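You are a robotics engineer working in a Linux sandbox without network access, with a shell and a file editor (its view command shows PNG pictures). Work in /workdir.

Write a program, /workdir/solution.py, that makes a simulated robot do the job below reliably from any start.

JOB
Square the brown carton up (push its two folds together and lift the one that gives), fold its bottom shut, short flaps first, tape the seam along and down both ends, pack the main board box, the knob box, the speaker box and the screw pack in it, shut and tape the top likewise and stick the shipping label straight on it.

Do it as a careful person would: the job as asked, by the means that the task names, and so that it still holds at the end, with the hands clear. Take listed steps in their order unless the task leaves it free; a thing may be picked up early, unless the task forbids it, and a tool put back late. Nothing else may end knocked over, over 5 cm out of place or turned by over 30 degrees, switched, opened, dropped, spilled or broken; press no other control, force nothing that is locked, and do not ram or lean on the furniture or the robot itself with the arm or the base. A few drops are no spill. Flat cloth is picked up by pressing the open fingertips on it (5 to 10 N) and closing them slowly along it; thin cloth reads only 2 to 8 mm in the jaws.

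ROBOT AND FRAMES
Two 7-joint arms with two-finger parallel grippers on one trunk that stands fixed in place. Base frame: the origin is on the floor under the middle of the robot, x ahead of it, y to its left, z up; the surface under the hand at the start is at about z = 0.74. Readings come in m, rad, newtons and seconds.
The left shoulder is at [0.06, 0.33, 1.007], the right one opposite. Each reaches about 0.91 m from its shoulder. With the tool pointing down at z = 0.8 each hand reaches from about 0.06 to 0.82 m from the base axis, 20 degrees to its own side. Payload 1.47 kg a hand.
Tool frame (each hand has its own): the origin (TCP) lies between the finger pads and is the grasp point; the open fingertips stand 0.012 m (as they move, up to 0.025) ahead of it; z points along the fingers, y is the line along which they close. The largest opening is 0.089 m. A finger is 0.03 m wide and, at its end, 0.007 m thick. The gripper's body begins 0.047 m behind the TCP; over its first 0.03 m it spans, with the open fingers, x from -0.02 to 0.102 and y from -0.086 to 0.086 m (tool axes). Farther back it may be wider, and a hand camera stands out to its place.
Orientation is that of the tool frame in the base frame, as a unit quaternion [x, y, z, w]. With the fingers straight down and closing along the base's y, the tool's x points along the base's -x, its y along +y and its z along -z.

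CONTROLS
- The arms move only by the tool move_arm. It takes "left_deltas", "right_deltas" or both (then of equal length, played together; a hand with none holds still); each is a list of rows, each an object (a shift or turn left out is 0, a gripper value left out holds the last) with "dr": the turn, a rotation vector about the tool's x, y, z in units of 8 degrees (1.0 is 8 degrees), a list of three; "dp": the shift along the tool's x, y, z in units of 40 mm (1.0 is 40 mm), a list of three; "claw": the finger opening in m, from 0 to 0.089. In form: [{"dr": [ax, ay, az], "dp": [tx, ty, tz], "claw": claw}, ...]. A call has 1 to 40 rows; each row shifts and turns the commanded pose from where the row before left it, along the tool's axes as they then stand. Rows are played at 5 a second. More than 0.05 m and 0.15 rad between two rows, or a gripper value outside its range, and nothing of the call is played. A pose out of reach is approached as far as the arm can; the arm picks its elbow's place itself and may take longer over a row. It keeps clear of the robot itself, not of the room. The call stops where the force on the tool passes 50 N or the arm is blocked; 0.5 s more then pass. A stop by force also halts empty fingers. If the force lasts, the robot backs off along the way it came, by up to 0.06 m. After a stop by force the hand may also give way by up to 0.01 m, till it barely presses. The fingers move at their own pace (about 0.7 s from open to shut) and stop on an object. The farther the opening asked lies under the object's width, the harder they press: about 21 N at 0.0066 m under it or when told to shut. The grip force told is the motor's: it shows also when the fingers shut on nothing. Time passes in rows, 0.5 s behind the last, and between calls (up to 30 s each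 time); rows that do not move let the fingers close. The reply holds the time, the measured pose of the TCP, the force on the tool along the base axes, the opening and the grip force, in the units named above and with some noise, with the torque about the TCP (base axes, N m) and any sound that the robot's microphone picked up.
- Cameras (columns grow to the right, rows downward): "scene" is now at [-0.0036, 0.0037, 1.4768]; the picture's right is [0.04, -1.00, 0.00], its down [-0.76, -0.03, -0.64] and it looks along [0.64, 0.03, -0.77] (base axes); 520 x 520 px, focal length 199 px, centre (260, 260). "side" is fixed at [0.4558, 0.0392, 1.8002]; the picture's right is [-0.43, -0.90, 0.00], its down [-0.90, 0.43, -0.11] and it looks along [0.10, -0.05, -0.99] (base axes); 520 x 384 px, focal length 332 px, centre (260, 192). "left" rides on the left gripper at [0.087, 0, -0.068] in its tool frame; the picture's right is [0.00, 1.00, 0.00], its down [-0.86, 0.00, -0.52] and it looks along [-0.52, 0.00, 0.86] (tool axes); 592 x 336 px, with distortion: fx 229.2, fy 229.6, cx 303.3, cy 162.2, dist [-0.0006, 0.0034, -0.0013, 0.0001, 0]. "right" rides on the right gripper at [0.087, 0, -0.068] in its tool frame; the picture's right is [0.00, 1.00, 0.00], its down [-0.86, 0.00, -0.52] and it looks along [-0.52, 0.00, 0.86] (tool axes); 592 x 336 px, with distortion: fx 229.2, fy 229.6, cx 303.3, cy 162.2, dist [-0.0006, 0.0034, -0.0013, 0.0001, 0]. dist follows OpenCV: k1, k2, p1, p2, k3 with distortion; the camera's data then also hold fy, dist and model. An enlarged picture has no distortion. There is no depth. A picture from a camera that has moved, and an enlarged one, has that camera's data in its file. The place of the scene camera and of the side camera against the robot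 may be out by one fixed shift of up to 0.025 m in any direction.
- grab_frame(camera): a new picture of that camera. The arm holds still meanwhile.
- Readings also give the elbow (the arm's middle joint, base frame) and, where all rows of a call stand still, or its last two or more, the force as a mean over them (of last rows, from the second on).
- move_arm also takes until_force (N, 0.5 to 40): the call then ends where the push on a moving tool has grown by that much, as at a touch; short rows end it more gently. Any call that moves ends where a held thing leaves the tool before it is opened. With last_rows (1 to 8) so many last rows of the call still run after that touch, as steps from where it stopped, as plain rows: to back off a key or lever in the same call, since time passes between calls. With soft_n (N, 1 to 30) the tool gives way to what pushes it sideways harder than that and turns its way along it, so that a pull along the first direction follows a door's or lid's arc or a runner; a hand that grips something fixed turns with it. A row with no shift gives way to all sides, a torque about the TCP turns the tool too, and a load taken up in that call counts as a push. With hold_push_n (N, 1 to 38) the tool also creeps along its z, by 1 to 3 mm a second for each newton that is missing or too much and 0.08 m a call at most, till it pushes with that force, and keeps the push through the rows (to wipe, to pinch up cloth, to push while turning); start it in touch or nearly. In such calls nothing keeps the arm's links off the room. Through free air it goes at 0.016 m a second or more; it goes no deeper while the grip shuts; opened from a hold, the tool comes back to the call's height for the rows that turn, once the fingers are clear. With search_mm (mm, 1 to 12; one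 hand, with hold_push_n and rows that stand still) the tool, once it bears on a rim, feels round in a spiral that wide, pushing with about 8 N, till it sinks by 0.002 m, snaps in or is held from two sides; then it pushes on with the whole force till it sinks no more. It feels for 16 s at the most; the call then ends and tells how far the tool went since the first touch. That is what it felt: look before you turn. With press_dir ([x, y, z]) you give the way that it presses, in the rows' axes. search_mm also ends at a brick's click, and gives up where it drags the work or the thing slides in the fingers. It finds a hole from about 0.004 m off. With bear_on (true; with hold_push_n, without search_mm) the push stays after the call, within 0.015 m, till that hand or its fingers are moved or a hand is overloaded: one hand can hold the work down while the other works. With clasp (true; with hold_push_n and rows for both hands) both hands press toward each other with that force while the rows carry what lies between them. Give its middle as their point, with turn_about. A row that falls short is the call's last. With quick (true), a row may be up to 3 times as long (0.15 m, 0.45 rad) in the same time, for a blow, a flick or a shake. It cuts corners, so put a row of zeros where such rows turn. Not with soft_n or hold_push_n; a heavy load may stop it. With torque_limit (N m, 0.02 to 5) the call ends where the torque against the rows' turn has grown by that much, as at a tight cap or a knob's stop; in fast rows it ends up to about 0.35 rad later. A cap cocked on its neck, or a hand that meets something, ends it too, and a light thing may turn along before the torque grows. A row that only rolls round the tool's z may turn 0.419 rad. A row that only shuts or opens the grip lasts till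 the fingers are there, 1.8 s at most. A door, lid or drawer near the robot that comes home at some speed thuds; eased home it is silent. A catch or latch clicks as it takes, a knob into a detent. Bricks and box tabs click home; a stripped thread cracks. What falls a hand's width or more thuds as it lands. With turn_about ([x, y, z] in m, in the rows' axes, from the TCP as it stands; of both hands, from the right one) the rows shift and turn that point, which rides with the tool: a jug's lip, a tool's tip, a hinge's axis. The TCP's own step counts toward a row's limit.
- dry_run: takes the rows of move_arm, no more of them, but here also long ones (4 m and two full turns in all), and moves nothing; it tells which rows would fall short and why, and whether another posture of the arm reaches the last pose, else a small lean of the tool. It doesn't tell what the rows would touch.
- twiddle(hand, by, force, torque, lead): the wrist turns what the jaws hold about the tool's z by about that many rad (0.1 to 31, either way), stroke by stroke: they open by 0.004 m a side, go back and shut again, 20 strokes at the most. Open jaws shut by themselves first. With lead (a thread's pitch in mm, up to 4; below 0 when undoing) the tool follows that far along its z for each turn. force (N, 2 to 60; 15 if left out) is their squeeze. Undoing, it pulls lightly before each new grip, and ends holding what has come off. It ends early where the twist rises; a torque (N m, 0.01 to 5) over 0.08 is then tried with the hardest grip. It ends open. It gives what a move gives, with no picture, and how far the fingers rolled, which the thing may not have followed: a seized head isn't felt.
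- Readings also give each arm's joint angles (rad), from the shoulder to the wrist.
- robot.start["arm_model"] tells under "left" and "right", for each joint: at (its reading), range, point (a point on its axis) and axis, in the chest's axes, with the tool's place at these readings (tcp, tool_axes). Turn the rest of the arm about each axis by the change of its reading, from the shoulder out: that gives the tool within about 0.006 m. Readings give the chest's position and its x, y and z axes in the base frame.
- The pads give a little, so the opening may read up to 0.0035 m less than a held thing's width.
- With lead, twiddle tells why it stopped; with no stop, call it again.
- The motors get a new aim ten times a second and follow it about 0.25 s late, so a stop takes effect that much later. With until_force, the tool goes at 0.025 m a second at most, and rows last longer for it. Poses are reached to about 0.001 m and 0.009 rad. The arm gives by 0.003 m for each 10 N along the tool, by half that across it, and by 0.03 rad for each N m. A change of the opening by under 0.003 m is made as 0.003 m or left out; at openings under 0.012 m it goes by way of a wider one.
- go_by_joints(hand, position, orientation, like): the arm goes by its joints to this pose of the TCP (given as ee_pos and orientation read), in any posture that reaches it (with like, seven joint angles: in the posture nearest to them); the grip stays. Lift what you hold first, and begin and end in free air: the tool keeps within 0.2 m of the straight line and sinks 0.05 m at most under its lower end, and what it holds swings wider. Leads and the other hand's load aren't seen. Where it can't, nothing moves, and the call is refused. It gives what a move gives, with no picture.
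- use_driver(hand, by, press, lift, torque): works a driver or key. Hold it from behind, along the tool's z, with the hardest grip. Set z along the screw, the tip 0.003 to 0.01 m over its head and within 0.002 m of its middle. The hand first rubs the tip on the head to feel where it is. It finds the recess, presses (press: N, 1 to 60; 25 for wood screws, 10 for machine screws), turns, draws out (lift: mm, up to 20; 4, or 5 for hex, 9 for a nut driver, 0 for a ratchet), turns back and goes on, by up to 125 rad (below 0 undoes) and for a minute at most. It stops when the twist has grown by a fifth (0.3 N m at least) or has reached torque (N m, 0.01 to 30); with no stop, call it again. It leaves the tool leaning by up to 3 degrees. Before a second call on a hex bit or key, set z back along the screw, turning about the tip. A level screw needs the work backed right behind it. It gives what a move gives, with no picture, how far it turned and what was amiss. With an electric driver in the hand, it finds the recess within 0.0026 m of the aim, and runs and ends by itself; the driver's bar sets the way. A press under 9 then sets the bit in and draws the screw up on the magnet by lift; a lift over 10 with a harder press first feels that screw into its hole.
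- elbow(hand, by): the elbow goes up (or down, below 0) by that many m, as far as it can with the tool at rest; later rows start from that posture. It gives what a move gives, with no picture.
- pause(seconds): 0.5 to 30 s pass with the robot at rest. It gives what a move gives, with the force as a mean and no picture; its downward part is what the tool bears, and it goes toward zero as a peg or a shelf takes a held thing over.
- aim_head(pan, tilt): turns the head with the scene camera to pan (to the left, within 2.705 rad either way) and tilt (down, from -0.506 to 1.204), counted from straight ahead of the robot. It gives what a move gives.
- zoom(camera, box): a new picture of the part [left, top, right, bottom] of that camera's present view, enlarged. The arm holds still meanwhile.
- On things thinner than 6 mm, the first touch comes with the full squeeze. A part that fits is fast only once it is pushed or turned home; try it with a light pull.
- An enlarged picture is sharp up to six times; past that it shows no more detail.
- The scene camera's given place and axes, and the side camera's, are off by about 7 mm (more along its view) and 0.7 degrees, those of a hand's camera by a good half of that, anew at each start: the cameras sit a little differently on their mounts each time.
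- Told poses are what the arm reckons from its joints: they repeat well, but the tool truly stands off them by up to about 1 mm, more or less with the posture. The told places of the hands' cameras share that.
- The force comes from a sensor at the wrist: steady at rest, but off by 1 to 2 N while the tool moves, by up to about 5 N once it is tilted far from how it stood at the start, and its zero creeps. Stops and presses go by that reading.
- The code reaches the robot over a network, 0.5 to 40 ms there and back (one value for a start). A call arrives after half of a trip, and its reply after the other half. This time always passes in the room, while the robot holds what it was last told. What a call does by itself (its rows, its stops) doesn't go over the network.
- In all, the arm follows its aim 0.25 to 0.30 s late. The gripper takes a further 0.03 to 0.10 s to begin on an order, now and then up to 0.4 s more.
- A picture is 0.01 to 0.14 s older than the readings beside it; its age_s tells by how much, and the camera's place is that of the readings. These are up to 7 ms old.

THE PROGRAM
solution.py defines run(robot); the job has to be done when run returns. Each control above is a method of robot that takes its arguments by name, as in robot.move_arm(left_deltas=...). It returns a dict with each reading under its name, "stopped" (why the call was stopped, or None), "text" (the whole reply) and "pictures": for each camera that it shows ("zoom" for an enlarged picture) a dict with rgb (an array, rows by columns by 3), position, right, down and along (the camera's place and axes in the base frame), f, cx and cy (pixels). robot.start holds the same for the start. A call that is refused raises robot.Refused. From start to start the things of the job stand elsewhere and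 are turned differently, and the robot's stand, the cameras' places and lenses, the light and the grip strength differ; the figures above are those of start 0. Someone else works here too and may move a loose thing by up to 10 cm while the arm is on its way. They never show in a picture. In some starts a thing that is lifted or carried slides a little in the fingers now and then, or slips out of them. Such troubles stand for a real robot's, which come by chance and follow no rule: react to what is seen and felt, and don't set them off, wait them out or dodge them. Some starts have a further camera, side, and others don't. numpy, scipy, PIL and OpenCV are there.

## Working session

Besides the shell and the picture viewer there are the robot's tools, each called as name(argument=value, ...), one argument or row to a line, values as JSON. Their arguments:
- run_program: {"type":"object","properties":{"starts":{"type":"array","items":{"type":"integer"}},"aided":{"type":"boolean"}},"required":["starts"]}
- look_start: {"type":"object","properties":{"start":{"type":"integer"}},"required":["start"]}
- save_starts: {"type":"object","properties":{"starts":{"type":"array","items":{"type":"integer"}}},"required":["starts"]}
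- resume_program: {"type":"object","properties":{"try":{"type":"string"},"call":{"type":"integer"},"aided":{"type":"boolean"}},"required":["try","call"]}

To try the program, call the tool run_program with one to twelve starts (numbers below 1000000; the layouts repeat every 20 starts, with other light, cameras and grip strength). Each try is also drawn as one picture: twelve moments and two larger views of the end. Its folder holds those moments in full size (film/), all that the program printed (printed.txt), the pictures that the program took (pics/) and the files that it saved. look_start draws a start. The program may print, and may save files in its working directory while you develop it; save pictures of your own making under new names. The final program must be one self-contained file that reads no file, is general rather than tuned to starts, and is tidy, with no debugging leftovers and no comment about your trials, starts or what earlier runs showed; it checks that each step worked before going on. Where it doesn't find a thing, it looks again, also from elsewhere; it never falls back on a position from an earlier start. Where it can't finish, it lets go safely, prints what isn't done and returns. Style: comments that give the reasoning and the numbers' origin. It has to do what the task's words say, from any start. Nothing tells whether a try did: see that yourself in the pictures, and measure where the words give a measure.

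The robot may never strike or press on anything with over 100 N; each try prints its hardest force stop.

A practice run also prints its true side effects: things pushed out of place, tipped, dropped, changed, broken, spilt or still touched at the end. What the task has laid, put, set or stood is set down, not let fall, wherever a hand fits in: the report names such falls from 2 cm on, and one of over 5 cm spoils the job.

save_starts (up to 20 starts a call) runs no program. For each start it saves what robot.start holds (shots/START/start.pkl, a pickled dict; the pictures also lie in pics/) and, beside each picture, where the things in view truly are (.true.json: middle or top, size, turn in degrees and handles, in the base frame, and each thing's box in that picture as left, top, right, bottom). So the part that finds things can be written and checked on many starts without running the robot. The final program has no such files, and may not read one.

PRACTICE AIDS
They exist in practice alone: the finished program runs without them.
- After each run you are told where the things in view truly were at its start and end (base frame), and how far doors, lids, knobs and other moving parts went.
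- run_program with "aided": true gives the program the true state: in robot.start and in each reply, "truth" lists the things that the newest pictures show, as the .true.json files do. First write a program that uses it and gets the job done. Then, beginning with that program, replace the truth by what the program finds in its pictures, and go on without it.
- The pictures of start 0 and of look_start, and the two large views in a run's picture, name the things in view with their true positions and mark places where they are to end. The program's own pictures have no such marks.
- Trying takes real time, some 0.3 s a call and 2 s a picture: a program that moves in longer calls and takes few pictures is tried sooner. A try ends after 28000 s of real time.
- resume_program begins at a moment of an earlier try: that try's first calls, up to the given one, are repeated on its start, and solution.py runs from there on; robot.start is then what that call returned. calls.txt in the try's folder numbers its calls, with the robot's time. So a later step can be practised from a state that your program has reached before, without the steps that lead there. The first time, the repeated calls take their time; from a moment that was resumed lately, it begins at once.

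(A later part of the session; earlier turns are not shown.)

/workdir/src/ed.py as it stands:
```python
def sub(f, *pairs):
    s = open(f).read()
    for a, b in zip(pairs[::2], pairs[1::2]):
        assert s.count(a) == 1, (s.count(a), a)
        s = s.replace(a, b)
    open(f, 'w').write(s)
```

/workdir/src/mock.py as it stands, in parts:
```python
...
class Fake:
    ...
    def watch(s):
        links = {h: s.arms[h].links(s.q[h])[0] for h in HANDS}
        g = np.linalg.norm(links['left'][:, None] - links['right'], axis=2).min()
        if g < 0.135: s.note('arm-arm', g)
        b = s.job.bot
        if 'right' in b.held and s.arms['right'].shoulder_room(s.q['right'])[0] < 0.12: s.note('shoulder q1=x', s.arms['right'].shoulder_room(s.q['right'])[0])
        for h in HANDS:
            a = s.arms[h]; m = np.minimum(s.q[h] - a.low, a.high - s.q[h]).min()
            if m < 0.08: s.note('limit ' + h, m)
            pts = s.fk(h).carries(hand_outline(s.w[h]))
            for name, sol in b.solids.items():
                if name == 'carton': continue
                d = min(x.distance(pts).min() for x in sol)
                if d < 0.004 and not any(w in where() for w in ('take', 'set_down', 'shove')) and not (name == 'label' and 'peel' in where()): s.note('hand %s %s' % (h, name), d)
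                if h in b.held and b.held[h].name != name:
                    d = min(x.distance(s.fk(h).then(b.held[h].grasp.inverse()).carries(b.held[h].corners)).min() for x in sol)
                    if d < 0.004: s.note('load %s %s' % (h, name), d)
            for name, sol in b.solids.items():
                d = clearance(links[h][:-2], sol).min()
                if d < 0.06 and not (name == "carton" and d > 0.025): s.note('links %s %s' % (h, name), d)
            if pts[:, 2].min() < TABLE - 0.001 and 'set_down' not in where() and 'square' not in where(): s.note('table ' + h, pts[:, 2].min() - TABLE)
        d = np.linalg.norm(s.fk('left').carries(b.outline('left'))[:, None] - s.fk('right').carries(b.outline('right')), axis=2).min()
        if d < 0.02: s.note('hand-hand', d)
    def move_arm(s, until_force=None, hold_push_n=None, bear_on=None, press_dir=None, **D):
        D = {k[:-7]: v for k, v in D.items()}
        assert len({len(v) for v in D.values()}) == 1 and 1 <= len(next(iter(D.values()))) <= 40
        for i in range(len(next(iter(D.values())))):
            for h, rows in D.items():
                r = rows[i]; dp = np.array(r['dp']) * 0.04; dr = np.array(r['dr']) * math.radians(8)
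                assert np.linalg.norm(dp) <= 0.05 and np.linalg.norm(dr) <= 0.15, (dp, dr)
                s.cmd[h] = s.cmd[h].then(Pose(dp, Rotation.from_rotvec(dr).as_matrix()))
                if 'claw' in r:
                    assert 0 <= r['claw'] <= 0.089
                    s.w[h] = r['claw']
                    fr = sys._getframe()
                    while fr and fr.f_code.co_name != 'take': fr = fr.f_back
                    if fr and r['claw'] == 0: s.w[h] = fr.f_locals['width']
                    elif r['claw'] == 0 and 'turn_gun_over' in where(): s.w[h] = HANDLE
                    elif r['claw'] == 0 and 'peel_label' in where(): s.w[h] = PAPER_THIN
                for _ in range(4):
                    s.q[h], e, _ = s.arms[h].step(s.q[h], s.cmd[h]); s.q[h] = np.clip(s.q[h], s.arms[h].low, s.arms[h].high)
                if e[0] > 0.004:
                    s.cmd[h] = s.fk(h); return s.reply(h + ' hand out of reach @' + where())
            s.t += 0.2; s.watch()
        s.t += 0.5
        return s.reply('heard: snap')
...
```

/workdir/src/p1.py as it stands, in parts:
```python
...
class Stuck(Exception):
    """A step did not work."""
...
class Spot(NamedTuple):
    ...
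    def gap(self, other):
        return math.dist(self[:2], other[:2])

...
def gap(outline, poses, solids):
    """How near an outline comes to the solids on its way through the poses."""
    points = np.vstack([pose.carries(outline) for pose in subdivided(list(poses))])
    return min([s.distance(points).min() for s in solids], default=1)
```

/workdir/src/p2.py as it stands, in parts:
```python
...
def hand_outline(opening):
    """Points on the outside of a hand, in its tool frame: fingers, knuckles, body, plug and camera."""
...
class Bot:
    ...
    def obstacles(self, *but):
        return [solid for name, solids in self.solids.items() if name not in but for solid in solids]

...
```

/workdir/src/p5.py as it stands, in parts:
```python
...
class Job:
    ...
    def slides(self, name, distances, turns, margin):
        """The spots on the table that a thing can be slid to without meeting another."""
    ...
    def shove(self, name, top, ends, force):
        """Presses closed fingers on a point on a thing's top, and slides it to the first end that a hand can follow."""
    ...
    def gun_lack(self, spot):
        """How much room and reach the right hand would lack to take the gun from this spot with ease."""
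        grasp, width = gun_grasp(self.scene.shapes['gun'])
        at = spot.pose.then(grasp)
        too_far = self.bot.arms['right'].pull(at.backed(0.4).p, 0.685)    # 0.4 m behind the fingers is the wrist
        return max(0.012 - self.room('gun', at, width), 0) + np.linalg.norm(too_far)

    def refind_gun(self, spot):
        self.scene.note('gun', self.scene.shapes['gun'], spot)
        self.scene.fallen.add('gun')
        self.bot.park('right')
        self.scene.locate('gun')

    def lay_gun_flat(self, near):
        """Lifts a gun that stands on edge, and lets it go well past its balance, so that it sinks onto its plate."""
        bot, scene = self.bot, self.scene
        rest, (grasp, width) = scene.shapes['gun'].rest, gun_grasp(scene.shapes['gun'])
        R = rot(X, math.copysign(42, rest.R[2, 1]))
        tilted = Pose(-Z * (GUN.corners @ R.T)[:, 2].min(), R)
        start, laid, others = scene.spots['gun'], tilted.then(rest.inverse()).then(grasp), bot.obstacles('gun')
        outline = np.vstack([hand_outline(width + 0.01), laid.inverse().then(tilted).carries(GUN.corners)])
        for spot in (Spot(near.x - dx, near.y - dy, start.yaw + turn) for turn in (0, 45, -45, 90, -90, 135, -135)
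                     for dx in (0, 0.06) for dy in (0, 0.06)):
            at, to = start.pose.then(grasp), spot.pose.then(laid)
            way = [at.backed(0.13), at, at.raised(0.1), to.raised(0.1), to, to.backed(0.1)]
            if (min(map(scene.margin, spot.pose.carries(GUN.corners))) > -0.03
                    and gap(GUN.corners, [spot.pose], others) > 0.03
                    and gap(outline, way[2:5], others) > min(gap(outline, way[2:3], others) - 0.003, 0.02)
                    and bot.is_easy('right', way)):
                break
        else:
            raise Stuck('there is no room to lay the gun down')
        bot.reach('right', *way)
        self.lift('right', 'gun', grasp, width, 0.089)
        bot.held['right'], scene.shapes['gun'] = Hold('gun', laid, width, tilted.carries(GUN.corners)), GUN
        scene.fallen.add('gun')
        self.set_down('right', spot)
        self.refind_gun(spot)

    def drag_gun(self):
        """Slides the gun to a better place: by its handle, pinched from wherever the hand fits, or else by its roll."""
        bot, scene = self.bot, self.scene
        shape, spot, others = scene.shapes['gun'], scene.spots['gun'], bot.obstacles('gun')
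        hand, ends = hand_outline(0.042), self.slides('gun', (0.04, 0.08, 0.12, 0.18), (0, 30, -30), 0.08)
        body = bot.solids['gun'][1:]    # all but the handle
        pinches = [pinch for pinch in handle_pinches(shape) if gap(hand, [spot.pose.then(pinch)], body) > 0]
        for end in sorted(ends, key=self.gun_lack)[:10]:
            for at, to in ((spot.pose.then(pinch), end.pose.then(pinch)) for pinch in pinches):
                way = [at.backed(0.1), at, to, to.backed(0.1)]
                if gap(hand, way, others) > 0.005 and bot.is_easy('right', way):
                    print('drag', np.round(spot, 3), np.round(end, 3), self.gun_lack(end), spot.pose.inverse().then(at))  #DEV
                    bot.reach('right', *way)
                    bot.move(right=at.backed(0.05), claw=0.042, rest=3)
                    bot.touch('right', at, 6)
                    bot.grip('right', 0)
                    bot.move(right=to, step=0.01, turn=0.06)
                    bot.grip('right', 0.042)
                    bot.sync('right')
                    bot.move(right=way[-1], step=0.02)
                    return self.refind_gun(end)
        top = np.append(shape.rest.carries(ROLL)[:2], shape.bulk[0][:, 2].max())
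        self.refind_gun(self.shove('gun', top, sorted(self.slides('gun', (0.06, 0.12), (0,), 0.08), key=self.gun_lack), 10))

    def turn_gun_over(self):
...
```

```bash
cd /workdir/src; sed -n 420,900p p5.py
```

```text
        bot.leave(left=left * 0.1)
        bot.park('left')
        bot.move(right=way[::-1])

    def let_go(self, keep=()):
        """Puts back what the hands hold, and takes them out of the way."""
        bot, scene = self.bot, self.scene
        bot.sync(*HANDS)
        bot.right_of_way = False
        for hand in HANDS * 2:
            try:
                if hand not in bot.held and rows_between(bot.pose(hand), PARK[hand], 0.01, 0.05) > 1:
                    bot.grip(hand, min(bot.opening(hand) + 0.008, 0.089))
                    bot.give_way(hand, -0.03 * bot.pose(hand).R[:, 2])
                bot.give_way(hand, Z * np.clip(TABLE + 0.3 - bot.pose(hand).p[2], 0, 0.22))
                if hand in bot.held and bot.held[hand].name not in keep:
                    name = bot.held[hand].name
                    over = DROOP if name == 'gun' else 0.1
                    scene.fallen.add(name)
                    self.set_down(hand, scene.spots[name], over=over, slowly=over, stack=0.09)
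                bot.park(hand)
            except Exception as trouble:
                print('The %s hand could not get clear: %s' % (hand, trouble))
                bot.sync(hand)
        while bot.lost:
            name, pose = bot.lost.popitem()
            if name in FALLEN:
                scene.note(name, scene.shapes[name], spot_of(pose))
                scene.fallen.add(name)

    # ------------------------------------------------------------ making room

    def squeeze_room(self, hand, u, solids):
        """How near a hand comes to the solids when it squares the carton, working u off the fold's middle."""
        rim = rim_of(self.scene.spots['carton'], 0)
        rim = rim._replace(c=rim.at(h=u))
        first = beside_fold(rim, hand)
        way = [first.raised(0.1), first] + [squeezing(rim, hand, angle) for angle in range(10, 121, 10)]
        return gap(hand_outline(0), way, solids)

    def squeeze_place(self):
        solids = self.bot.obstacles('carton')
        return max((0, -0.015, 0.015, -0.03, 0.03),
                   key=lambda u: min([0.012] + [self.squeeze_room(hand, u, solids) for hand in HANDS]))

    def hinders(self, shape, spot):
        """Whether a thing at this spot would be in the way of squaring the carton or of the work on it."""
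        zone = Solid(Spot(self.along.x + 0.04, self.along.y, 0), (0.46, 0.36, 0.1))
        if zone.distance(spot.pose.carries(shape.corners)).min() < 0:
            return True
        flat = self.scene.shapes['carton'] is FLAT
        return flat and min(self.squeeze_room(hand, self.squeeze_place(), shape.solids(spot)) for hand in HANDS) < 0.006

    def make_room(self):
        scene = self.scene
        scene.locate('carton', turn=45)
        for name in ITEMS:
            scene.locate(name)
            if self.hinders(scene.shapes[name], scene.spots[name]):
                self.move_aside(name)
        scene.locate('gun')
        if self.hinders(scene.shapes['gun'], scene.spots['gun']):
            aside = [self.gun_home._replace(y=self.gun_home.y - dy) for dy in np.arange(0.03, 0.16, 0.01)]
            self.gun_rest = next((s for s in aside if not self.hinders(GUN, s._replace(y=s.y + 0.01))), aside[-1])
            self.move_gun(self.gun_rest)

    def move_aside(self, name):
        """Moves an item to a free spot. If it is hemmed in or far away, it is first drawn out."""
        for _ in range(3):
            if self.shift(name):
                return
            self.draw_out(name)
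        raise Stuck('the %s cannot be taken' % name)

    def shift(self, name):
        """Sets an item on a free spot that the left hand reaches with ease, if there is a way to take it."""
        bot, shape, spot = self.bot, self.scene.shapes[name], self.scene.spots[name]
        width, others = shape.size[1], bot.obstacles(name)
        places = sorted(block(np.arange(0.3, 0.7, 0.02), np.arange(0.08, 0.42, 0.02), (0,)), key=HANDY.gap)
        free = [s for p in places for s in (Spot(*p[:2], yaw) for yaw in (0, 90, 180, 270))
                if self.scene.margin(s) > shape.size[0] / 2 + 0.015 and gap(shape.corners, [s.pose], others) > 0.03]
        free = [s for s in free[:60] if not self.hinders(shape, s)]
        for grasp, at in self.roomy_grasps(name, (0, 15, -15, 28, -28, 40, -40)):
            for hand in (hand for hand in HANDS if bot.is_easy(hand, [at.backed(0.13), at])):
                for target, to in ((target, target.pose.then(grasp)) for target in free[:12]):
                    way = [at.raised(0.1), to.raised(0.1), to, to.backed(0.1)]
                    if self.room(name, to, width) > 0.01 and bot.is_easy(hand, [at.backed(0.13), at] + way, 3):
                        self.take(hand, name, grasp, width, way)
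                        self.set_down(hand, target)
                        bot.park(hand)
                        return True
        return False

    def draw_out(self, name):
        """Slides an item to where it has more room and is nearer."""
        shape, others = self.scene.shapes[name], self.bot.obstacles(name)
        ends = sorted(self.slides(name, (0.04, 0.07, 0.1), (0,), 0.04),
                      key=lambda end: HANDY.gap(end) - 10 * min(gap(shape.corners, [end.pose], others), 0.05))
        self.shove(name, Z * shape.size[2], ends, 5)
        self.scene.locate(name)

    # ------------------------------------------------------------ moving the carton

    def approach(self, **paths):
        """Brings the hands to the starts of their paths, and makes sure that the carton has not been moved meanwhile."""
        spot = self.scene.spots['carton']
        for hand, path in paths.items():
            self.bot.reach(hand, *path)
        if not self.scene.stands('carton'):
            self.bot.park(*paths)
            self.scene.locate('carton', turn=45)
            expect(self.scene.spots['carton'].matches(spot, 0.004, 2), 'the carton has been moved')
            for hand, path in paths.items():
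                self.bot.reach(hand, *path)

    def see_carton(self, shut=False, hands=HANDS):
        self.scene.locate('carton', standing(self.height, shut), hands=hands, turn=45)
        return rim_of(self.scene.spots['carton'], self.height)

    def square_up(self):
        if self.scene.shapes['carton'] is FLAT:
            self.make_room()
            self.push_folds()
        expect(abs(self.lean_of_tube()) < 8, 'the carton does not stay square')

    def lean_of_tube(self, around=None):
        tube = self.scene.locate('carton', TUBE, around, 0.05, (), 20)
        return math.degrees(math.asin(tube.R[:, 2] @ tube.R[:, 0]))

    def push_folds(self):
        """Pushes the folds together and lifts the one that gives.

        Card springs back by half at first and less the longer it is held, so the walls are held at 135 degrees
        till they stay square."""
        bot, spot, sunk = self.bot, self.scene.spots['carton'], {}
        middle = rim_of(spot, 0)
        rim = middle._replace(c=middle.at(h=self.squeeze_place()))

        def way(*angles):
            return {h: [squeezing(rim, h, angle).raised(sunk.get(h, 0)) for angle in angles] for h in HANDS}

        beside = {hand: beside_fold(rim, hand) for hand in HANDS}
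        self.approach(**{h: [beside[h].raised(0.1), beside[h]] + path for h, path in way(32, 50, 88, 120).items()})
        bot.move(**{h: beside[h].raised(0.04) for h in HANDS}, claw=0, rest=3)
        for hand in HANDS:    # the folds are only 7 mm thick, so the table's height is felt
            bot.touch(hand, beside[hand].raised(-0.01), 4)
            sunk[hand] = bot.pose(hand).p[2] - beside[hand].p[2] + (0.0004 if hand == 'left' else 0.002)
            print('sunk', hand, sunk[hand])  #DEV
            expect(sunk[hand] < 0.0035, 'a finger did not get down beside the fold')
        bot.move(**{h: beside[h].raised(sunk[h]) for h in HANDS}, rest=3)
        zero = self.squeeze(rim.m)
        bot.move(**way(2), step=0.002, rest=3)
        bite = self.squeeze(rim.m) - zero
        bot.move(**way(5, 8, 12, 16, 20, 26, 32), step=0.003, rest=3)
        print('bite', bite, self.squeeze(rim.m) - zero)  #DEV
        if not 6 < self.squeeze(rim.m) - zero < bite + 4:    # a carton that tilts in one piece presses back harder
            bot.move(**way(26, 20, 12, 2), step=0.005)
            bot.move(**beside, step=0.005)
            raise Stuck('the fold does not give')
        bot.move(**way(38, 44, *range(50, 121, 10)), step=0.006, turn=0.06)
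        arc, hold = [squeezing(rim, 'right', angle, 120) for angle in range(120, 49, -10)], 10
        for _ in range(4):
            bot.call('pause', seconds=hold)
            bot.move(right=arc, step=0.008)
            bot.call('pause', seconds=2)
            lean = self.lean_of_tube(Spot(*middle.at(-0.13)[:2], spot.yaw))
            print('lean', lean)  #DEV
            if lean > -2:
                break
            hold = min(-0.8 * lean, 15)
            bot.move(right=arc[::-1], step=0.008)
        bot.leave(left=rim.m * 0.02 + Z * 0.04, right=Z * 0.04)
        bot.leave(left=rim.m * 0.02 + Z * 0.18, right=Z * 0.08)

    def squeeze(self, across):
        """The force between the hands; across points from the right one to the left."""
        return (self.bot.force('left') - self.bot.force('right')) @ across / 2

    def carry(self, hold, across, goal, height):
        """Clasps the carton between the half-open fingers of both hands, and stands it at goal with its rim at height.

        hold(hand, share, lift, out) is a hand's pose at a share of the way, out from the wall along across."""
        bot, shares = self.bot, np.linspace(0, 1, 19)

        def both(*how):
            return {hand: hold(hand, *how) for hand in HANDS}

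        self.approach(**{h: [hold(h, 0, 0.12, 0.045), hold(h, 0, 0, 0.02)] + [hold(h, t, 0.04, 0) for t in shares[::2]]
                         + [hold(h, 1, 0, 0), hold(h, 1, 0.1, 0.04)] for h in HANDS})
        bot.move(**both(0, 0.11, 0.04), claw=0.06, rest=2)
        bot.move(**both(0, 0, 0.015), step=0.02, rest=3)
        zero = self.squeeze(across)
        for out in np.arange(0.003, -0.0111, -0.002):
            bot.move(**both(0, 0, out), step=0.003, rest=3)
            if self.squeeze(across) - zero > 7.5:
                break
        print('squeeze', out, self.squeeze(across) - zero)  #DEV
        expect(self.squeeze(across) - zero > 5, 'the hands do not meet the carton')
        bot.move(**both(0, 0.04, out), step=0.008)
        way = {h: [hold(h, t, 0.04, out) for t in shares] for h in HANDS}
        try:
            bot.move(**{h: way[h] + [hold(h, 1, 0.01, out)] for h in HANDS}, step=0.012, turn=0.09)
        except Stuck:    # back the way it came, rather than let it fall
            last = np.argmin([rows_between(pose, bot.pose('left'), 0.001, 0.01) for pose in way['left']])
            bot.move(**{h: way[h][last::-1] + [hold(h, 0, 0, out)] for h in HANDS}, step=0.012, turn=0.09)
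            raise
        self.height = height
        self.scene.note('carton', standing(height), goal)
        bot.move(**both(1, -0.001, out), step=0.003, rest=2)
        bot.move(**both(1, 0, 0.03), step=0.005)
        bot.sync(*HANDS)
        bot.move(**both(1, 0.1, 0.04))

    def tip_up(self):
        """Tips the lying carton onto its top flaps, which brings the bottom flaps up."""
        def hold(hand, share, lift, out):
            m, (c, s) = heading(start.yaw + (self.across.yaw - start.yaw) * share), cs(90 * share)
            centre = middle + (self.across.pose.p - middle) * share
            centre[2] = TABLE + lift + WIDE * c + (END - 0.001) * s
            R = rot(m, 90 * share - 30) @ leaning(SIDE[hand] * m, 45, SIDE[hand] * m)
            return placing((-0.015, 0, fingertip(0.06)), centre + SIDE[hand] * m * (LONG + out), R)

        if self.scene.shapes['carton'] is TUBE:
            middle, start = self.scene.locate('carton', turn=45).carries((0, 0, WIDE)), self.scene.spots['carton']
            self.carry(hold, heading(start.yaw), self.across, UPENDED)
        self.see_carton()

    def turn_over(self):
        """Rolls the carton half a turn between the hands. They lean from 30 degrees up to 30 down on the way,
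        so that they come from above at both ends, and bear on whichever edge of the fingertips leads."""
        def hold(hand, share, lift, out):
            (c, s), outward, lean = cs(180 * share), SIDE[hand] * rim.h, 30 - 60 * share
            height = lift + LONG * s + (0.112 * c if c > 0 else -0.0795 * c)
            roll, edge = rot(rim.h, -180 * share), math.copysign(0.015, lean)
            point = vec(spot.x, spot.y, TABLE + height) + roll @ (outward * (WIDE + out) + Z * edge)
            return placing((-edge, 0, fingertip(0.06)), point, roll @ frame(-outward * cs(lean)[0] - Z * cs(lean)[1], -Z))

        if self.height == UPENDED:
            rim, spot = self.see_carton(shut=True), self.scene.spots['carton']
            self.carry(hold, rim.h, spot, UPRIGHT)
        rim = self.see_carton()
        expect(self.taped(rim, (LONG,), (-0.085, -0.075)), "the tape's end is not at the carton's foot")

    def bring_back(self):
        """Carries the folded carton back to its work spot if it has been moved."""
        def hold(hand, share, lift, out):
            walls = rim_of(spot.toward(self.along, share), self.height - WALL / 2 + lift)
            outward = SIDE[hand] * walls.h
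            return placing((0.015, 0, fingertip(0.06)), walls.c + outward * (WIDE + out), leaning(outward, 60, Z))

        rim, spot = self.see_carton(), self.scene.spots['carton']
        if not spot.matches(self.along, 0.016, 4):
            self.carry(hold, rim.h, self.along, self.height)
            self.bot.park(*HANDS)
            rim = self.see_carton()
        return rim

    def swing(self, goal):
        """Takes the carton by the top of a long flap and turns it to the goal."""
        bot = self.bot
        self.see_carton()
        spot = self.scene.spots['carton']
        if spot.matches(goal, 0.012, 4):
            return
        way = [top_pinch(rim_of(spot.toward(goal, t), self.height)) for t in np.linspace(0, 1, 8)]
        bot.park('left')
        self.approach(right=[way[0].raised(0.07)] + way + [way[-1].raised(0.07)])
        bot.grip('right', 0.06)
        bot.move(right=way[0], step=0.015)
        bot.grip('right', 0)
        bot.move(right=[pose.raised(0.002) for pose in way] + way[-1:], step=0.01, turn=0.06, rest=2)
        bot.grip('right', 0.04)
        bot.sync('right')
        bot.leave(right=Z * 0.07)
        self.scene.note('carton', standing(self.height), goal)
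        self.see_carton()
        expect(self.scene.spots['carton'].matches(goal, 0.012, 4), 'the carton did not follow the hand')

    # ------------------------------------------------------------ closing

    def fold_short_flaps(self):
        """Folds both at once, so that their pushes cancel. Held well past level, they stay low."""
        bot = self.bot
        self.swing(self.across)
        rim = rim_of(self.scene.spots['carton'], self.height)

        def way(*angles):
            return {h: [folding(rim.at(SIDE[h] * 0.115), SIDE[h] * rim.m, a, 40 - min(a, 90) / 4) for a in angles]
                    for h in HANDS}

        self.approach(**{h: [path[0].raised(0.07)] + path for h, path in way(-20, 30, 80, 118).items()})
        bot.move(**{h: [path[0].raised(0.06), path[0]] for h, path in way(-20).items()}, step=0.015, claw=0, rest=3)
        zero = {h: bot.force(h) for h in HANDS}
        bot.move(**way(*range(-10, 111, 10), 118), step=0.01, rest=3)
        pushes = [np.linalg.norm(bot.force(h) - zero[h]) for h in HANDS]
        print('pushes', pushes)  #DEV
        bot.call('pause', seconds=10)
        bot.move(**way(100, 80, 60, 40), step=0.01)
        bot.leave(left=Z * 0.08, right=Z * 0.08)
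        expect(min(pushes) > 2, 'a short flap was not felt')    # a crease's 0.25 N m comes to nearly 4 N at the fingers

    def fold_far_flap(self):
        """The short flaps stand up a little and would catch the long one, so the right hand holds both down."""
        bot = self.bot
        self.swing(self.across)
        rim = rim_of(self.scene.spots['carton'], self.height)
        pin = placing((-0.015, 0, 0.014), rim.at(h=-0.005, z=-0.003), leaning(-rim.h, 15, rim.h))
        pinch, ready = side_pinch(rim, 0), side_pinch(rim, 0).shifted(rim.m * 0.05)
        bot.park('right')
        self.approach(left=[ready.raised(0.1), ready] + [side_pinch(rim, a) for a in (0, 40, 75)],
                      right=[pin.raised(0.13), pin])
        bot.grip('right', 0.085)
        bot.move(left=[ready, pinch], step=0.015, claw=0.04)
        bot.grip('left', 0)
        bot.move(right=pin.raised(0.045), step=0.02, rest=3)
        zero = bot.force('right')
        bot.move(right=pin, step=0.008, rest=3)
        print('pin', bot.force('right') - zero)  #DEV
        expect(1.2 < (bot.force('right') - zero)[2] < 25, 'the short flaps are not where they should be')
        bot.move(left=[side_pinch(rim, a) for a in range(5, 46, 5)], step=0.006)
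        bot.leave(right=Z * 0.13 - rim.h * 0.03)
        most = next((a for a in (75, 70) if gap(hand_outline(0), [side_pinch(rim, a)], bot.solids['label']) > 0.005), 66)
        arc = [side_pinch(rim, a) for a in np.linspace(45, most, 7)]    # the hand's body sinks toward the label feeder
        bot.move(left=arc[1:], step=0.006)
        bot.call('pause', seconds=6)
        bot.move(left=arc[-2::-1], step=0.006)
        bot.grip('left', 0.03)
        bot.leave(left=rim.m * 0.06)
        bot.leave(left=Z * 0.08)

    def fold_last_flap(self):
        """The left hand pins its flap, and with it the carton, while the right hand folds the other."""
        bot = self.bot
        self.swing(self.along)
        rim = rim_of(self.scene.spots['carton'], self.height)

        def way(hand, *angles):
            out = SIDE[hand] * rim.h
            return [folding(rim.c + 0.091 * out, out, angle, 25, 0.069 - 0.003 * SIDE[hand]) for angle in angles]

        first = {'left': way('left', 25)[0], 'right': way('right', -15)[0]}
        self.approach(**{h: [first[h].raised(0.07), first[h]] + way(h, 60, 94) for h in HANDS})
        bot.move(**{h: [first[h].raised(0.06), first[h]] for h in HANDS}, step=0.015, claw=0)
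        bot.move(left=way('left', *range(34, 95, 10)), step=0.006)
        bot.press('left', 14)
        print('left', bot.pose('left').p[2] - way('left', 90)[0].p[2])  #DEV
        expect(bot.pose('left').p[2] - way('left', 90)[0].p[2] < 0.008, 'a long flap does not go down')
        bot.move(right=way('right', *range(-6, 95, 10)), step=0.008, rest=3)
        print('right', bot.pose('right').p[2] - way('right', 90)[0].p[2], bot.force('right'))  #DEV
        expect(bot.pose('right').p[2] - way('right', 90)[0].p[2] < 0.008, 'a long flap does not go down')
        bot.call('pause', seconds=6)
        bot.sync('left')
        bot.move(**{h: way(h, 80, 65, 50, 35) for h in HANDS}, step=0.01)
        bot.leave(left=Z * 0.06, right=Z * 0.06)

    def tape(self):
        self.bot.park('right')
        self.put_gun(self.gun_rest)    # it may have fallen or been moved
        if self.height not in self.rolled:
            self.pin_and_roll()
        rim = self.see_carton(shut=True)
        self.rolled.remove(self.height)    # a strip that fails the check gets another one over it
        expect(self.taped(rim, np.linspace(-0.11, 0.11, 12), (0.002,)), 'the tape does not cover the seam')
        expect(self.taped(rim, (LONG,), (-0.012, -0.022, -0.032)), 'the tape does not run down the near end')

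    def pin_and_roll(self):
        """The left hand holds both long flaps down at the near end, and the right one comes from the far end.
        There the gun leans as little as the leaflet behind it allows, since its side plate would meet the rim."""
        bot, rim = self.bot, self.bring_back()
        seam = placing((0.015, 0, fingertip(0.07)), rim.at(0.09, z=0.005), leaning(rim.m, 12, rim.m))
        self.approach(left=[seam.raised(0.1), seam, self.side_pin(rim).raised(0.02)])
        bot.grip('left', 0.07)
        bot.move(left=seam, step=0.01)
        bot.press('left', 14)
        print('seam', bot.pose('left').p[2] - seam.p[2])  #DEV
        expect(bot.pose('left').p[2] - seam.p[2] < 0.005, 'the flaps do not lie flat')
        rim = self.see_carton(shut=True, hands=())
        low, far = next((w for w in ((-0.062, 9), (-0.05, 13))
                         if gap(GUN.corners, [taping(rim, -0.142, *w)], bot.solids['leaflet']) > 0.01), (-0.04, 16))
        way = [pose.then(GUN_GRASP) for pose in [self.scene.spots['gun'].pose.raised(0.1), *gun_run(rim, low, far)]]
        bot.right_of_way = True
        self.take('right', 'gun', GUN_GRASP, HANDLE, way)
        bot.reach('right', *way[1:])
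        bot.right_of_way = False
        try:
            self.run_gun(rim, low, far)
        except Stuck:    # the gun comes away while the carton is still held, since the flaps may spring up afterward
            bot.sync('right')
            bot.give_way('right', Z * 0.1)
            bot.give_way('right', -rim.h * max(0.25 + (bot.pose('right').p - rim.c) @ rim.h, 0))
            self.scene.note('carton', standing(self.height), self.scene.spots['carton'])
            raise
        bot.sync('left')
        bot.leave(left=Z * 0.1)
        bot.park('left')

    def taped(self, rim, ms, zs):
        """Whether the head sees tape on both sides of the seam's line there. It is redder than card, even in glare."""
        points = np.array([[rim.at(m, h, z) for h in (-0.05, -0.008, 0.008, 0.05)] for m in ms for z in zs])
        view = self.scene.view('scene', rim.at() + box(0.15, 0.15, 0.1))
        red = sample(view.colours, view.project(points))[..., 0]
        print('taped', (red[:, 1:3].min(1) - np.median(red[:, ::3])).round(2))  #DEV
        return (red[:, 1:3] - np.median(red[:, ::3]) > 0.25 * (ORANGE - BROWN)[0]).all()

    @staticmethod
    def side_pin(rim):
        """Closed fingers on the left flap, clear of the gun's way."""
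        R = leaning(rim.h, 35, rim.m)
        return placing((0, -0.007 * np.sign(R[2, 1]), TIP), rim.at(0.03, 0.068, 0.002), R)

    def run_gun(self, rim, low, far):
        """Rolls up the far end, along the seam and down the near end. Tape sticks where the roller bears with 3 N.

        The gun stays near upright while the left hand is ahead of it. Down the near end it leans 57 degrees:
        with less its side plate meets the rim, with more its handle meets the robot's shoulder."""
        bot, scene, run = self.bot, self.scene, gun_run(rim, low, far)

        def tool(m, z, lean):
            return taping(rim, m, z, lean).then(bot.held['right'].grasp)

        bot.move(right=[pose.then(GUN_GRASP) for pose in run[1:3]], rest=5)
        zero = bot.force('right')
        scene.follow_gun(0.01)
        bot.sync('right')

        def bear(face, want, lean, m, z, tries=3):
            """Rolls on to m and z, and from there in or out till the roller bears on the face with about want."""
            normal = vec(face @ rim.m, face[2])
            # Hand and grip give about 1 mm for each N across the gun, and far less along it.
            give = 0.0003 + 0.0005 * (normal @ vec(-cs(lean)[0], cs(lean)[1])) ** 2
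            for _ in range(tries):
                bot.move(right=tool(m, z, lean), step=0.005, turn=0.05, rest=3)
                force = (bot.force('right') - zero) @ face
                print('   roll', np.round((m, z, lean), 4), round(force, 1))  #DEV
                m, z = vec(m, z) + normal * np.clip(force - want, -3.5, 3.5) * give
                if 0.7 * want < force < 1.5 * want:
                    break
            expect(2 < force < 20, 'the roller does not bear on the carton as it should')
            expect(bot.opening('right') < HANDLE + 0.004, 'the gun has caught on the carton')
            return m, z

        bot.move(right=tool(-0.142, low, far), step=0.02)
        bot.heard, m = '', -0.133
        for z in np.linspace(low, -0.004, 5):
            m, _ = bear(-rim.m, 5, far, m, z, 8 if z == low else 3)
        # The upright gun is too stiff to be lifted by the corner, so it is led clear over it.
        scene.follow_gun(0.02)
        bot.move(right=[tool(m, 0.017, far), tool(-0.114, 0.017, far)], step=0.005)
        z = 0.011
        for m, lean in ((-0.111, far), (-0.075, far / 2), (-0.04, 0), (0, 13), (0.04, 26), (0.08, 39), (0.108, 48)):
            _, z = bear(Z, 7, lean, m, z - 0.001 * (m >= 0), 7)
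            if lean == 0:    # from here on the tape holds the flaps, and the left hand makes way
                pin = self.side_pin(rim)
                bot.sync('left')
                bot.leave(left=Z * 0.025)
                bot.grip('left', 0)
                bot.move(left=pin.raised(0.015))
                bot.move(left=pin, step=0.005)
                bot.press('left', 18)
        # The leaning gun would spring back onto the top rather than round the corner, so it runs out past it.
        bot.move(right=[tool(m, z + 0.002, 48) for m in (0.122, 0.139)], step=0.005)
        scene.follow_gun(0.02)
        bot.move(right=[tool(0.139, z, 48), tool(0.137, -0.008, 50)], step=0.005)
        m = 0.13
        for z, lean in zip(np.linspace(-0.01, -0.064, 5), (54, 57, 57, 57, 57)):
            m, _ = bear(rim.m, 5, lean, m, z, 8 if z > -0.02 else 3)
        self.rolled.add(self.height)
        # Drawn away and stood up, the gun brings its blade onto the tape.
        bot.move(right=[tool(m, -0.06, lean) for m, lean in ((0.14, 52), (0.16, 42), (0.2, 22), (0.22, 15), (0.245, 8))],
                 step=0.007, turn=0.06)
        bot.move(right=[pose.then(bot.held['right'].grasp) for pose in run[-3:]])
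        expect('snap' in bot.heard, 'the tape was not cut')

    # ------------------------------------------------------------ packing

    def way_in(self, name):
        """A grasp that suits both the table and the item's slot, the slot, and the hand's way there; or None."""
        shape, carton = self.scene.shapes[name], self.scene.spots['carton']
        width, place = shape.size[1], rim_of(carton, 0).at(*SLOTS[name][:2])
        for grasp, at in self.roomy_grasps(name, (0, 10, -10)):
            for turn in np.arange(0, 360, max(shape.period, 30)):
```

```bash
cd /workdir/src; cat ed.py; python3 - <<'E'
import ed
s=open('mock.py').read()
s=s.replace("while fr and fr.f_code.co_name != 'take': fr = fr.f_back","while fr and fr.f_code.co_name != 'lift': fr = fr.f_back")
s=s.replace("for w in ('take', 'set_down', 'shove')","for w in ('take', 'lift', 'set_down', 'shove')")
open('mock.py','w').write(s)
E
grep -n "^#" ../runs/070_start91/log.txt | cut -c1-120; sed -n 1,400p p4.py
```

```text
def sub(f, *pairs):
    s = open(f).read()
    for a, b in zip(pairs[::2], pairs[1::2]):
        assert s.count(a) == 1, (s.count(a), a)
        s = s.replace(a, b)
    open(f, 'w').write(s)
1:#0 find the things: call 0 t=0 cpu=1
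26:#1 make room: call 38 t=39 cpu=13
57:#2 square the carton up: call 95 t=179 cpu=74
72:#3 stand it on its head: call 120 t=239 cpu=79
78:#4 fold the short flaps of the bottom in: call 139 t=273 cpu=82
82:#5 fold one long flap of the bottom in: call 148 t=301 cpu=83
85:#6 turn the seam of the bottom toward the robot: call 166 t=338 cpu=85
89:#7 fold the other long flap of the bottom in: call 177 t=360 cpu=86
94:#8 tape the bottom: call 188 t=390 cpu=87


class Scene:
    """Takes the pictures, and keeps where the things were last seen."""

    def __init__(self, bot):
        self.bot, self.shapes, self.spots = bot, {}, {}
        self.whole = {hand: View(bot.last['pictures'][hand]) for hand in HANDS}
        self.rides = {hand: bot.pose(hand).inverse().then(self.whole[hand].told) for hand in HANDS}
        self.mounts = {camera: np.zeros(6) for camera in ('scene',) + HANDS}
        self.tints = {}      # the table's colour in each camera
        self.table = None    # the table's outline
        self.fallen = set()

    def note(self, name, shape, spot):
        self.shapes[name], self.spots[name], self.bot.solids[name] = shape, spot, shape.solids(spot)
        return spot

    def view(self, camera, points):
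        """An enlarged picture of these points; it is sharp up to six times."""
        whole = self.whole[camera]
        if camera in HANDS:
            self.bot.call('pause', seconds=0.5)    # a picture is older than the readings, so the hand has to rest
            whole.camera = self.bot.pose(camera).then(self.rides[camera])
        uv = whole.project(points)
        half = whole.size / 2 * np.clip((np.ptp(uv, axis=0) / whole.size).max(), 1 / 6, 0.98)
        middle = np.clip((uv.min(0) + uv.max(0)) / 2, half, whole.size - half)
        corners = np.append(middle - half, middle + half).clip(0, np.tile(whole.size, 2))
        view = View(self.bot.call('zoom', camera=camera, box=corners.tolist())['pictures']['zoom'])
        view.camera = moved(view.told, self.mounts[camera])
        if camera not in self.tints:
            self.tints[camera] = view.table_colour()
        view.colours -= self.tints[camera]
        return view

    def view_of(self, shape, around, radius, camera='scene'):
        return self.view(camera, np.vstack([around.pose.carries(np.vstack(shape.parts)) + corner
                                            for corner in box(radius + 0.015, radius + 0.015, (0,))]))

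    def margin(self, point):
        """How far inside the table's edge a point lies."""
        return cv2.pointPolygonTest(self.table, (float(point[0]), float(point[1])), True)

    def look(self, name, shape, around, radius, camera='scene', turn=180):
        """Looks for a thing within radius and turn of around. Returns its pose, or None."""
        def allowed(spot):
            others = [] if name in ('carton', 'leaflet') else self.bot.obstacles(name, *ITEMS)
            return (self.margin(spot) > -0.02 and clearance(spot.pose.p + Z * 0.02, others) > 0
                    and abs(wrapped(spot.yaw - around.yaw, shape.period)) < turn + 10)

        def search(shape):
            most = min(turn, shape.period / 2)
            yaws = around.yaw + np.arange(-most, most + 1, 10)
            pose, share = view.search(shape, around, radius, yaws, allowed)
            if name in self.fallen and 0 < share < 0.8 and radius > 0.1:    # a tall thing looks different from there
                pose, share = view.search(shape, spot_of(pose), 0.1, yaws, allowed)
            return pose, share, shape

        view = self.view_of(shape, around, radius, camera)
        pose, share, shape = max(map(search, FALLEN[name] if name in self.fallen else [shape]), key=lambda fit: fit[1])
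        if share < 0.6:    # patches of like colour bear out half of an outline at most
            return None
        if radius > 2 * shape.size.max():    # it was small in that picture
            return self.look(name, shape, spot_of(pose), 0.02, camera, 20)
        spot = spot_of(pose)
        self.note(name, shape, spot._replace(yaw=around.yaw + wrapped(spot.yaw - around.yaw, shape.period)))
        return pose

    def overlook(self, hand, around, height=0.3):
        """Holds a hand's camera straight over a place, or as near to that as the arm reaches and the things allow."""
        arm, point = self.bot.arms[hand], vec(around[0], around[1], TABLE)
        for height in np.arange(height, 0.55, 0.02):
            eye = point + Z * height + arm.pull(point, 0.87 - height / 2)
            pose = Pose(eye, frame(point - eye, np.cross(point - arm.points[1], Z))).then(self.rides[hand].inverse())
            if gap(hand_outline(0.089), [pose], self.bot.obstacles()) > 0.03:
                break
        self.bot.reach(hand, pose)
        self.bot.grip(hand, 0.089)

    def locate(self, name, shape=None, around=None, radius=0.12, hands=HANDS, turn=180):
        """Finds a thing from the head; failing that with these hands out of the way, and then from above.
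        The usual radius covers the 10 cm by which someone may have moved it."""
        shape, around = shape or self.shapes[name], around or self.spots[name]
        pose = self.look(name, shape, around, radius, turn=turn)
        if pose is None and hands:
            self.bot.park(*hands)
            pose = self.look(name, shape, around, radius + 0.1, turn=turn)
        if pose is not None and name in self.fallen:    # how it lies now is seen better from near by
            pose, around = None, self.spots[name]
        places = [(around.x, around.y), *block((0.45, 0.75), (0.25, -0.15, -0.55), (0,))]
        for place in places:
            hand = 'left' if place[1] > -0.1 else 'right'
            if pose is None and hand in hands and hand not in self.bot.held and around.gap(place) < radius + 0.25:
                self.overlook(hand, place, 0.3 + shape.size[2] * 0.6)
                pose = self.look(name, shape, Spot(*place[:2], around.yaw), 0.25, hand, turn)
                self.bot.park(hand)
        expect(pose is not None, 'the %s is not to be seen' % name)
        self.fallen.discard(name)
        return pose

    def stands(self, name, distance=0.004, angle=2):
        """Whether a thing still stands where it was seen, though arms may hide half of it now."""
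        shape, spot = self.shapes[name], self.spots[name]
        pose, share = self.view_of(shape, spot, 0.02).fit(shape, spot.pose)
        return share > 0.3 and spot_of(pose).matches(spot, distance, angle, shape.period)

    def follow_gun(self, most):
        """The right hand's camera looks straight onto the hub of the gun in its jaws. A slide along the handle is allowed
        for from here on. The nose is 2.3 times as far from the grip as the hub is, and may have moved by most in all."""
        hold = self.bot.held['right']
        meant = self.bot.pose('right').then(hold.grasp.inverse())
        pose, share = self.view('right', meant.carries(GUN.corners)).fit(HUB, meant)
        along, _, across = meant.inverse().carries(pose.p)
        grasp = hold.grasp.shifted(-along * X)
        print('in hand', round(along, 4), round(across, 4), share, round(GUN_GRASP.p[0] - grasp.p[0], 4))  #DEV
        slid = math.hypot(grasp.p[0] - GUN_GRASP.p[0], 2.3 * across)
        expect(share > 0.7 and slid < most, 'the gun has slid in the fingers')
        self.bot.held['right'] = hold._replace(grasp=grasp)

    def survey(self):
        """Finds the table and all things on it, and calibrates the cameras. Each search begins in the thing's part of
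        the bench (carton ahead, gun to the right, the rest to the left) and widens from there."""
        bot = self.bot
        bot.call('aim_head', pan=0.0, tilt=0.95)
        bot.park(*HANDS)
        self.whole['scene'] = View(bot.call('grab_frame', camera='scene')['pictures']['scene'])
        self.trace_table()
        # The head's height is known only to some 3 cm. How far off the table the carton seems to lie corrects it.
        pose = self.look('carton', FLAT._replace(give=FLOATING), Spot(0.5, -0.12, 90), 0.25, turn=50)
        if pose is not None:
            self.mounts['scene'][:3] -= (pose.p[2] - TABLE) * self.whole['scene'].told.R[2]
        self.locate('leaflet', LEAFLET, Spot(0.8, -0.15, 0), 0.25, (), turn=30)
        self.locate('carton', FLAT, Spot(0.5, -0.12, 90), 0.25, turn=50)
        self.calibrate()
        self.trace_table()
        self.locate('leaflet', hands=(), turn=10)
        self.locate('label', LABEL, Spot(0.68, 0.12, 0), 0.25, turn=50)
        self.locate('gun', GUN, Spot(0.58, -0.55, 0), 0.22)
        for name, shape in ITEMS.items():
            self.locate(name, shape, Spot(0.56, 0.1, 0), 0.33)

    def trace_table(self):
        """The table's outline is the hull of the large patches of its colour."""
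        grid = block(np.arange(0.1, 1.2, 0.005), np.arange(-1, 0.7, 0.005), (TABLE,)).reshape(220, -1, 3)
        view = self.view('scene', box((0.25, 1), (-0.8, 0.5), (TABLE,)))
        uv = view.project(grid)
        alike = np.linalg.norm(cv2.blur(sample(view.colours, uv), (3, 3)) * (1, 1, 1.8), axis=2) < 0.1
        patches = cv2.morphologyEx(np.uint8(alike & view.shows(uv)), cv2.MORPH_OPEN, np.ones((5, 5)))
        _, labels, stats, _ = cv2.connectedComponentsWithStats(patches)
        large = (stats[labels, cv2.CC_STAT_AREA] > 1000) & (labels > 0)
        expect(large.any(), 'the table is not to be seen')
        self.table = cv2.convexHull(np.float32(grid[large, :2]))

    def calibrate(self):
        """Each hand looks at the flat carton from both sides."""
        self.locate('carton', turn=20)
        spot, views = self.spots['carton'], []
        for hand in HANDS:
            for lean, x, back, height in ((31, -1, 0.1, 0.24), (0, 1, 0.08, 0.27)):
                local = Pose(vec(-0.09 + SIDE[hand] * 0.05, back, height), leaning(Y, lean, x * Y))
                pose = spot.pose.then(local)
                self.bot.reach(hand, pose.shifted(self.bot.arms[hand].pull(pose.p, 0.64)))
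                views.append((hand, self.view_of(FLAT, spot, 0.03, hand)))
            self.bot.park(hand)
        expect(self.stands('carton'), 'the carton has been moved')
        views.append(('scene', self.view_of(FLAT, spot, 0.03)))
        mounts, pose, misfit = calibrate(views, spot.pose)
        expect(misfit < 0.001, 'the cameras do not agree')
        self.mounts = mounts
        self.note('carton', FLAT, spot_of(pose))
```

```bash
cd /workdir/src; python3 - <<'E'
import ed
ed.sub('p5.py',
"""            raise Stuck('there is no room to lay the gun down')
""","""            return self.drag_gun()
""",
"""        bot, scene = self.bot, self.scene
        shape, spot, others = scene.shapes['gun'], scene.spots['gun'], bot.obstacles('gun')
        hand, ends = hand_outline(0.042), self.slides('gun', (0.04, 0.08, 0.12, 0.18), (0, 30, -30), 0.08)
""","""        def ends(distances, turns):    # of those that serve alike, the ones nearer its own place come first
            return sorted(self.slides('gun', distances, turns, 0.08),
                          key=lambda end: self.gun_lack(end) + 0.02 * end.gap(self.gun_rest))

        bot, scene, hand = self.bot, self.scene, hand_outline(0.042)
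        shape, spot, others = scene.shapes['gun'], scene.spots['gun'], bot.obstacles('gun')
""",
"""        for end in sorted(ends, key=self.gun_lack)[:10]:
""","""        for end in ends((0.04, 0.08, 0.12, 0.18), (0, 30, -30))[:10]:
""",
"""        self.refind_gun(self.shove('gun', top, sorted(self.slides('gun', (0.06, 0.12), (0,), 0.08), key=self.gun_lack), 10))
""","""        self.refind_gun(self.shove('gun', top, ends((0.06, 0.12), (0,)), 10))
""")
E
grep -n "def gap" -A4 p1.py | head -30; (OMP_NUM_THREADS=1 timeout 560 python3 mock.py -d 8 11 > /tmp/d1.txt 2>&1 &) ; OMP_NUM_THREADS=1 timeout 560 python3 mock.py -d 3 14 > /tmp/d2.txt 2>&1; sleep 5; cut -c1-170 /tmp/d1.txt /tmp/d2.txt
```

```text
132:    def gap(self, other):
133-        return math.dist(self[:2], other[:2])
134-
135-    def toward(self, other, share):
136-        return Spot(*(a + (b - a) * share for a, b in zip(self, other)))
--
160:def gap(outline, poses, solids):
161-    """How near an outline comes to the solids on its way through the poses."""
162-    points = np.vstack([pose.carries(outline) for pose in subdivided(list(poses))])
163-    return min([s.distance(points).min() for s in solids], default=1)
164-
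== layout 8
  fall 3 [  0.246  -0.15  281.989] gap 0.009 height 0.187
   drawn gun right [ 0.   -0.06  0.  ] 0
     ok 47
  fall 1 [ 0.135 -0.121 -0.82 ] gap -0.002 height 0.098
   drawn gun right [ 0.   -0.12  0.  ] 0
     ok 15
  fall 3 [-0.031 -0.138 -3.448] gap 0.003 height 0.187
     ok 9
  fall 4 [  0.046  -0.158 174.467] gap 0.014 height 0.098
     ok 10
  fall 0 [-0.015 -0.187 -5.438] gap 0.014 height 0.187
     ok 2
  fall 4 [ 0.182 -0.19  63.139] gap 0.021 height 0.098
     ok 6
   The carton is packed, taped and labelled.
   load right leaflet 0.003 move_gun:320/take:257/lift:273
   hand-hand 0.008 move_gun:324/turn_gun_over:415
   hand right gun -0.014 move_gun:316/drag_gun:387
   sim 514 s, 217 calls, 16 jumps, 0 spins, cpu 93
== layout 11
  fall 1 [  0.095  -0.142 -11.932] gap 0.003 height 0.187
   drawn gun right [ 0.   -0.12  0.  ] 0
     ok 14
  fall 2 [ 0.202 -0.117 56.272] gap 0.002 height 0.098
     ok 13
  fall 2 [  0.242  -0.21  196.93 ] gap 0.014 height 0.187
== layout 3
  fall 2 [ 0.094 -0.188  5.825] gap 0.003 height 0.187
     ok 8
  fall 4 [ 0.053 -0.162 17.599] gap 0.028 height 0.098
     ok 9
  fall 1 [ -0.047  -0.206 128.748] gap 0.004 height 0.187
    joints right [ 0.1 -0.5 -0.4  2.1 -0.2  1.5 -2.5] [ 1.  -0.4 -1.3  2.1 -0.4  1.2 -0.5] move_gun:322/set_down:280
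     ok 17
  fall 3 [ 0.07  -0.147 -6.494] gap 0.006 height 0.098
   drawn gun right [-0.06  -0.104  0.   ] 0
     ok 12
  fall 2 [  0.041  -0.163 173.668] gap 0.016 height 0.187
     ok 10
  fall 2 [  0.038  -0.149 -30.584] gap 0.000 height 0.098
     ok 9
   The carton is packed, taped and labelled.
   hand right gun -0.014 move_gun:316/drag_gun:386
   hand-hand 0.008 move_gun:324/turn_gun_over:415
   sim 553 s, 246 calls, 16 jumps, 0 spins, cpu 68
== layout 14
  fall 3 [  0.17   -0.178 -11.009] gap 0.029 height 0.187
     ok 17
  fall 4 [  0.188  -0.173 -11.766] gap 0.024 height 0.098
     ok 6
  fall 1 [ -0.049  -0.188 188.668] gap 0.009 height 0.187
    joints right [ 1.4  0.4 -2.   2.   0.4  1.4 -0.2] [-0.4  0.8 -0.1  0.9  0.1  1.5 -0.8] move_gun:325/set_down:280
     ok 10
  fall 0 [ 0.181 -0.092  6.225] gap 0.003 height 0.098
   drawn gun right [ 0.   -0.06  0.  ] 20
     ok 12
  fall 0 [ 0.179 -0.131 29.569] gap 0.013 height 0.187
     ok 5
  fall 0 [ 0.049 -0.19  10.659] gap 0.011 height 0.098
     ok 2
   The carton is packed, taped and labelled.
   hand right gun -0.014 move_gun:316/drag_gun:387
   hand-hand 0.008 move_gun:324/turn_gun_over:415
   sim 468 s, 191 calls, 15 jumps, 0 spins, cpu 55
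```

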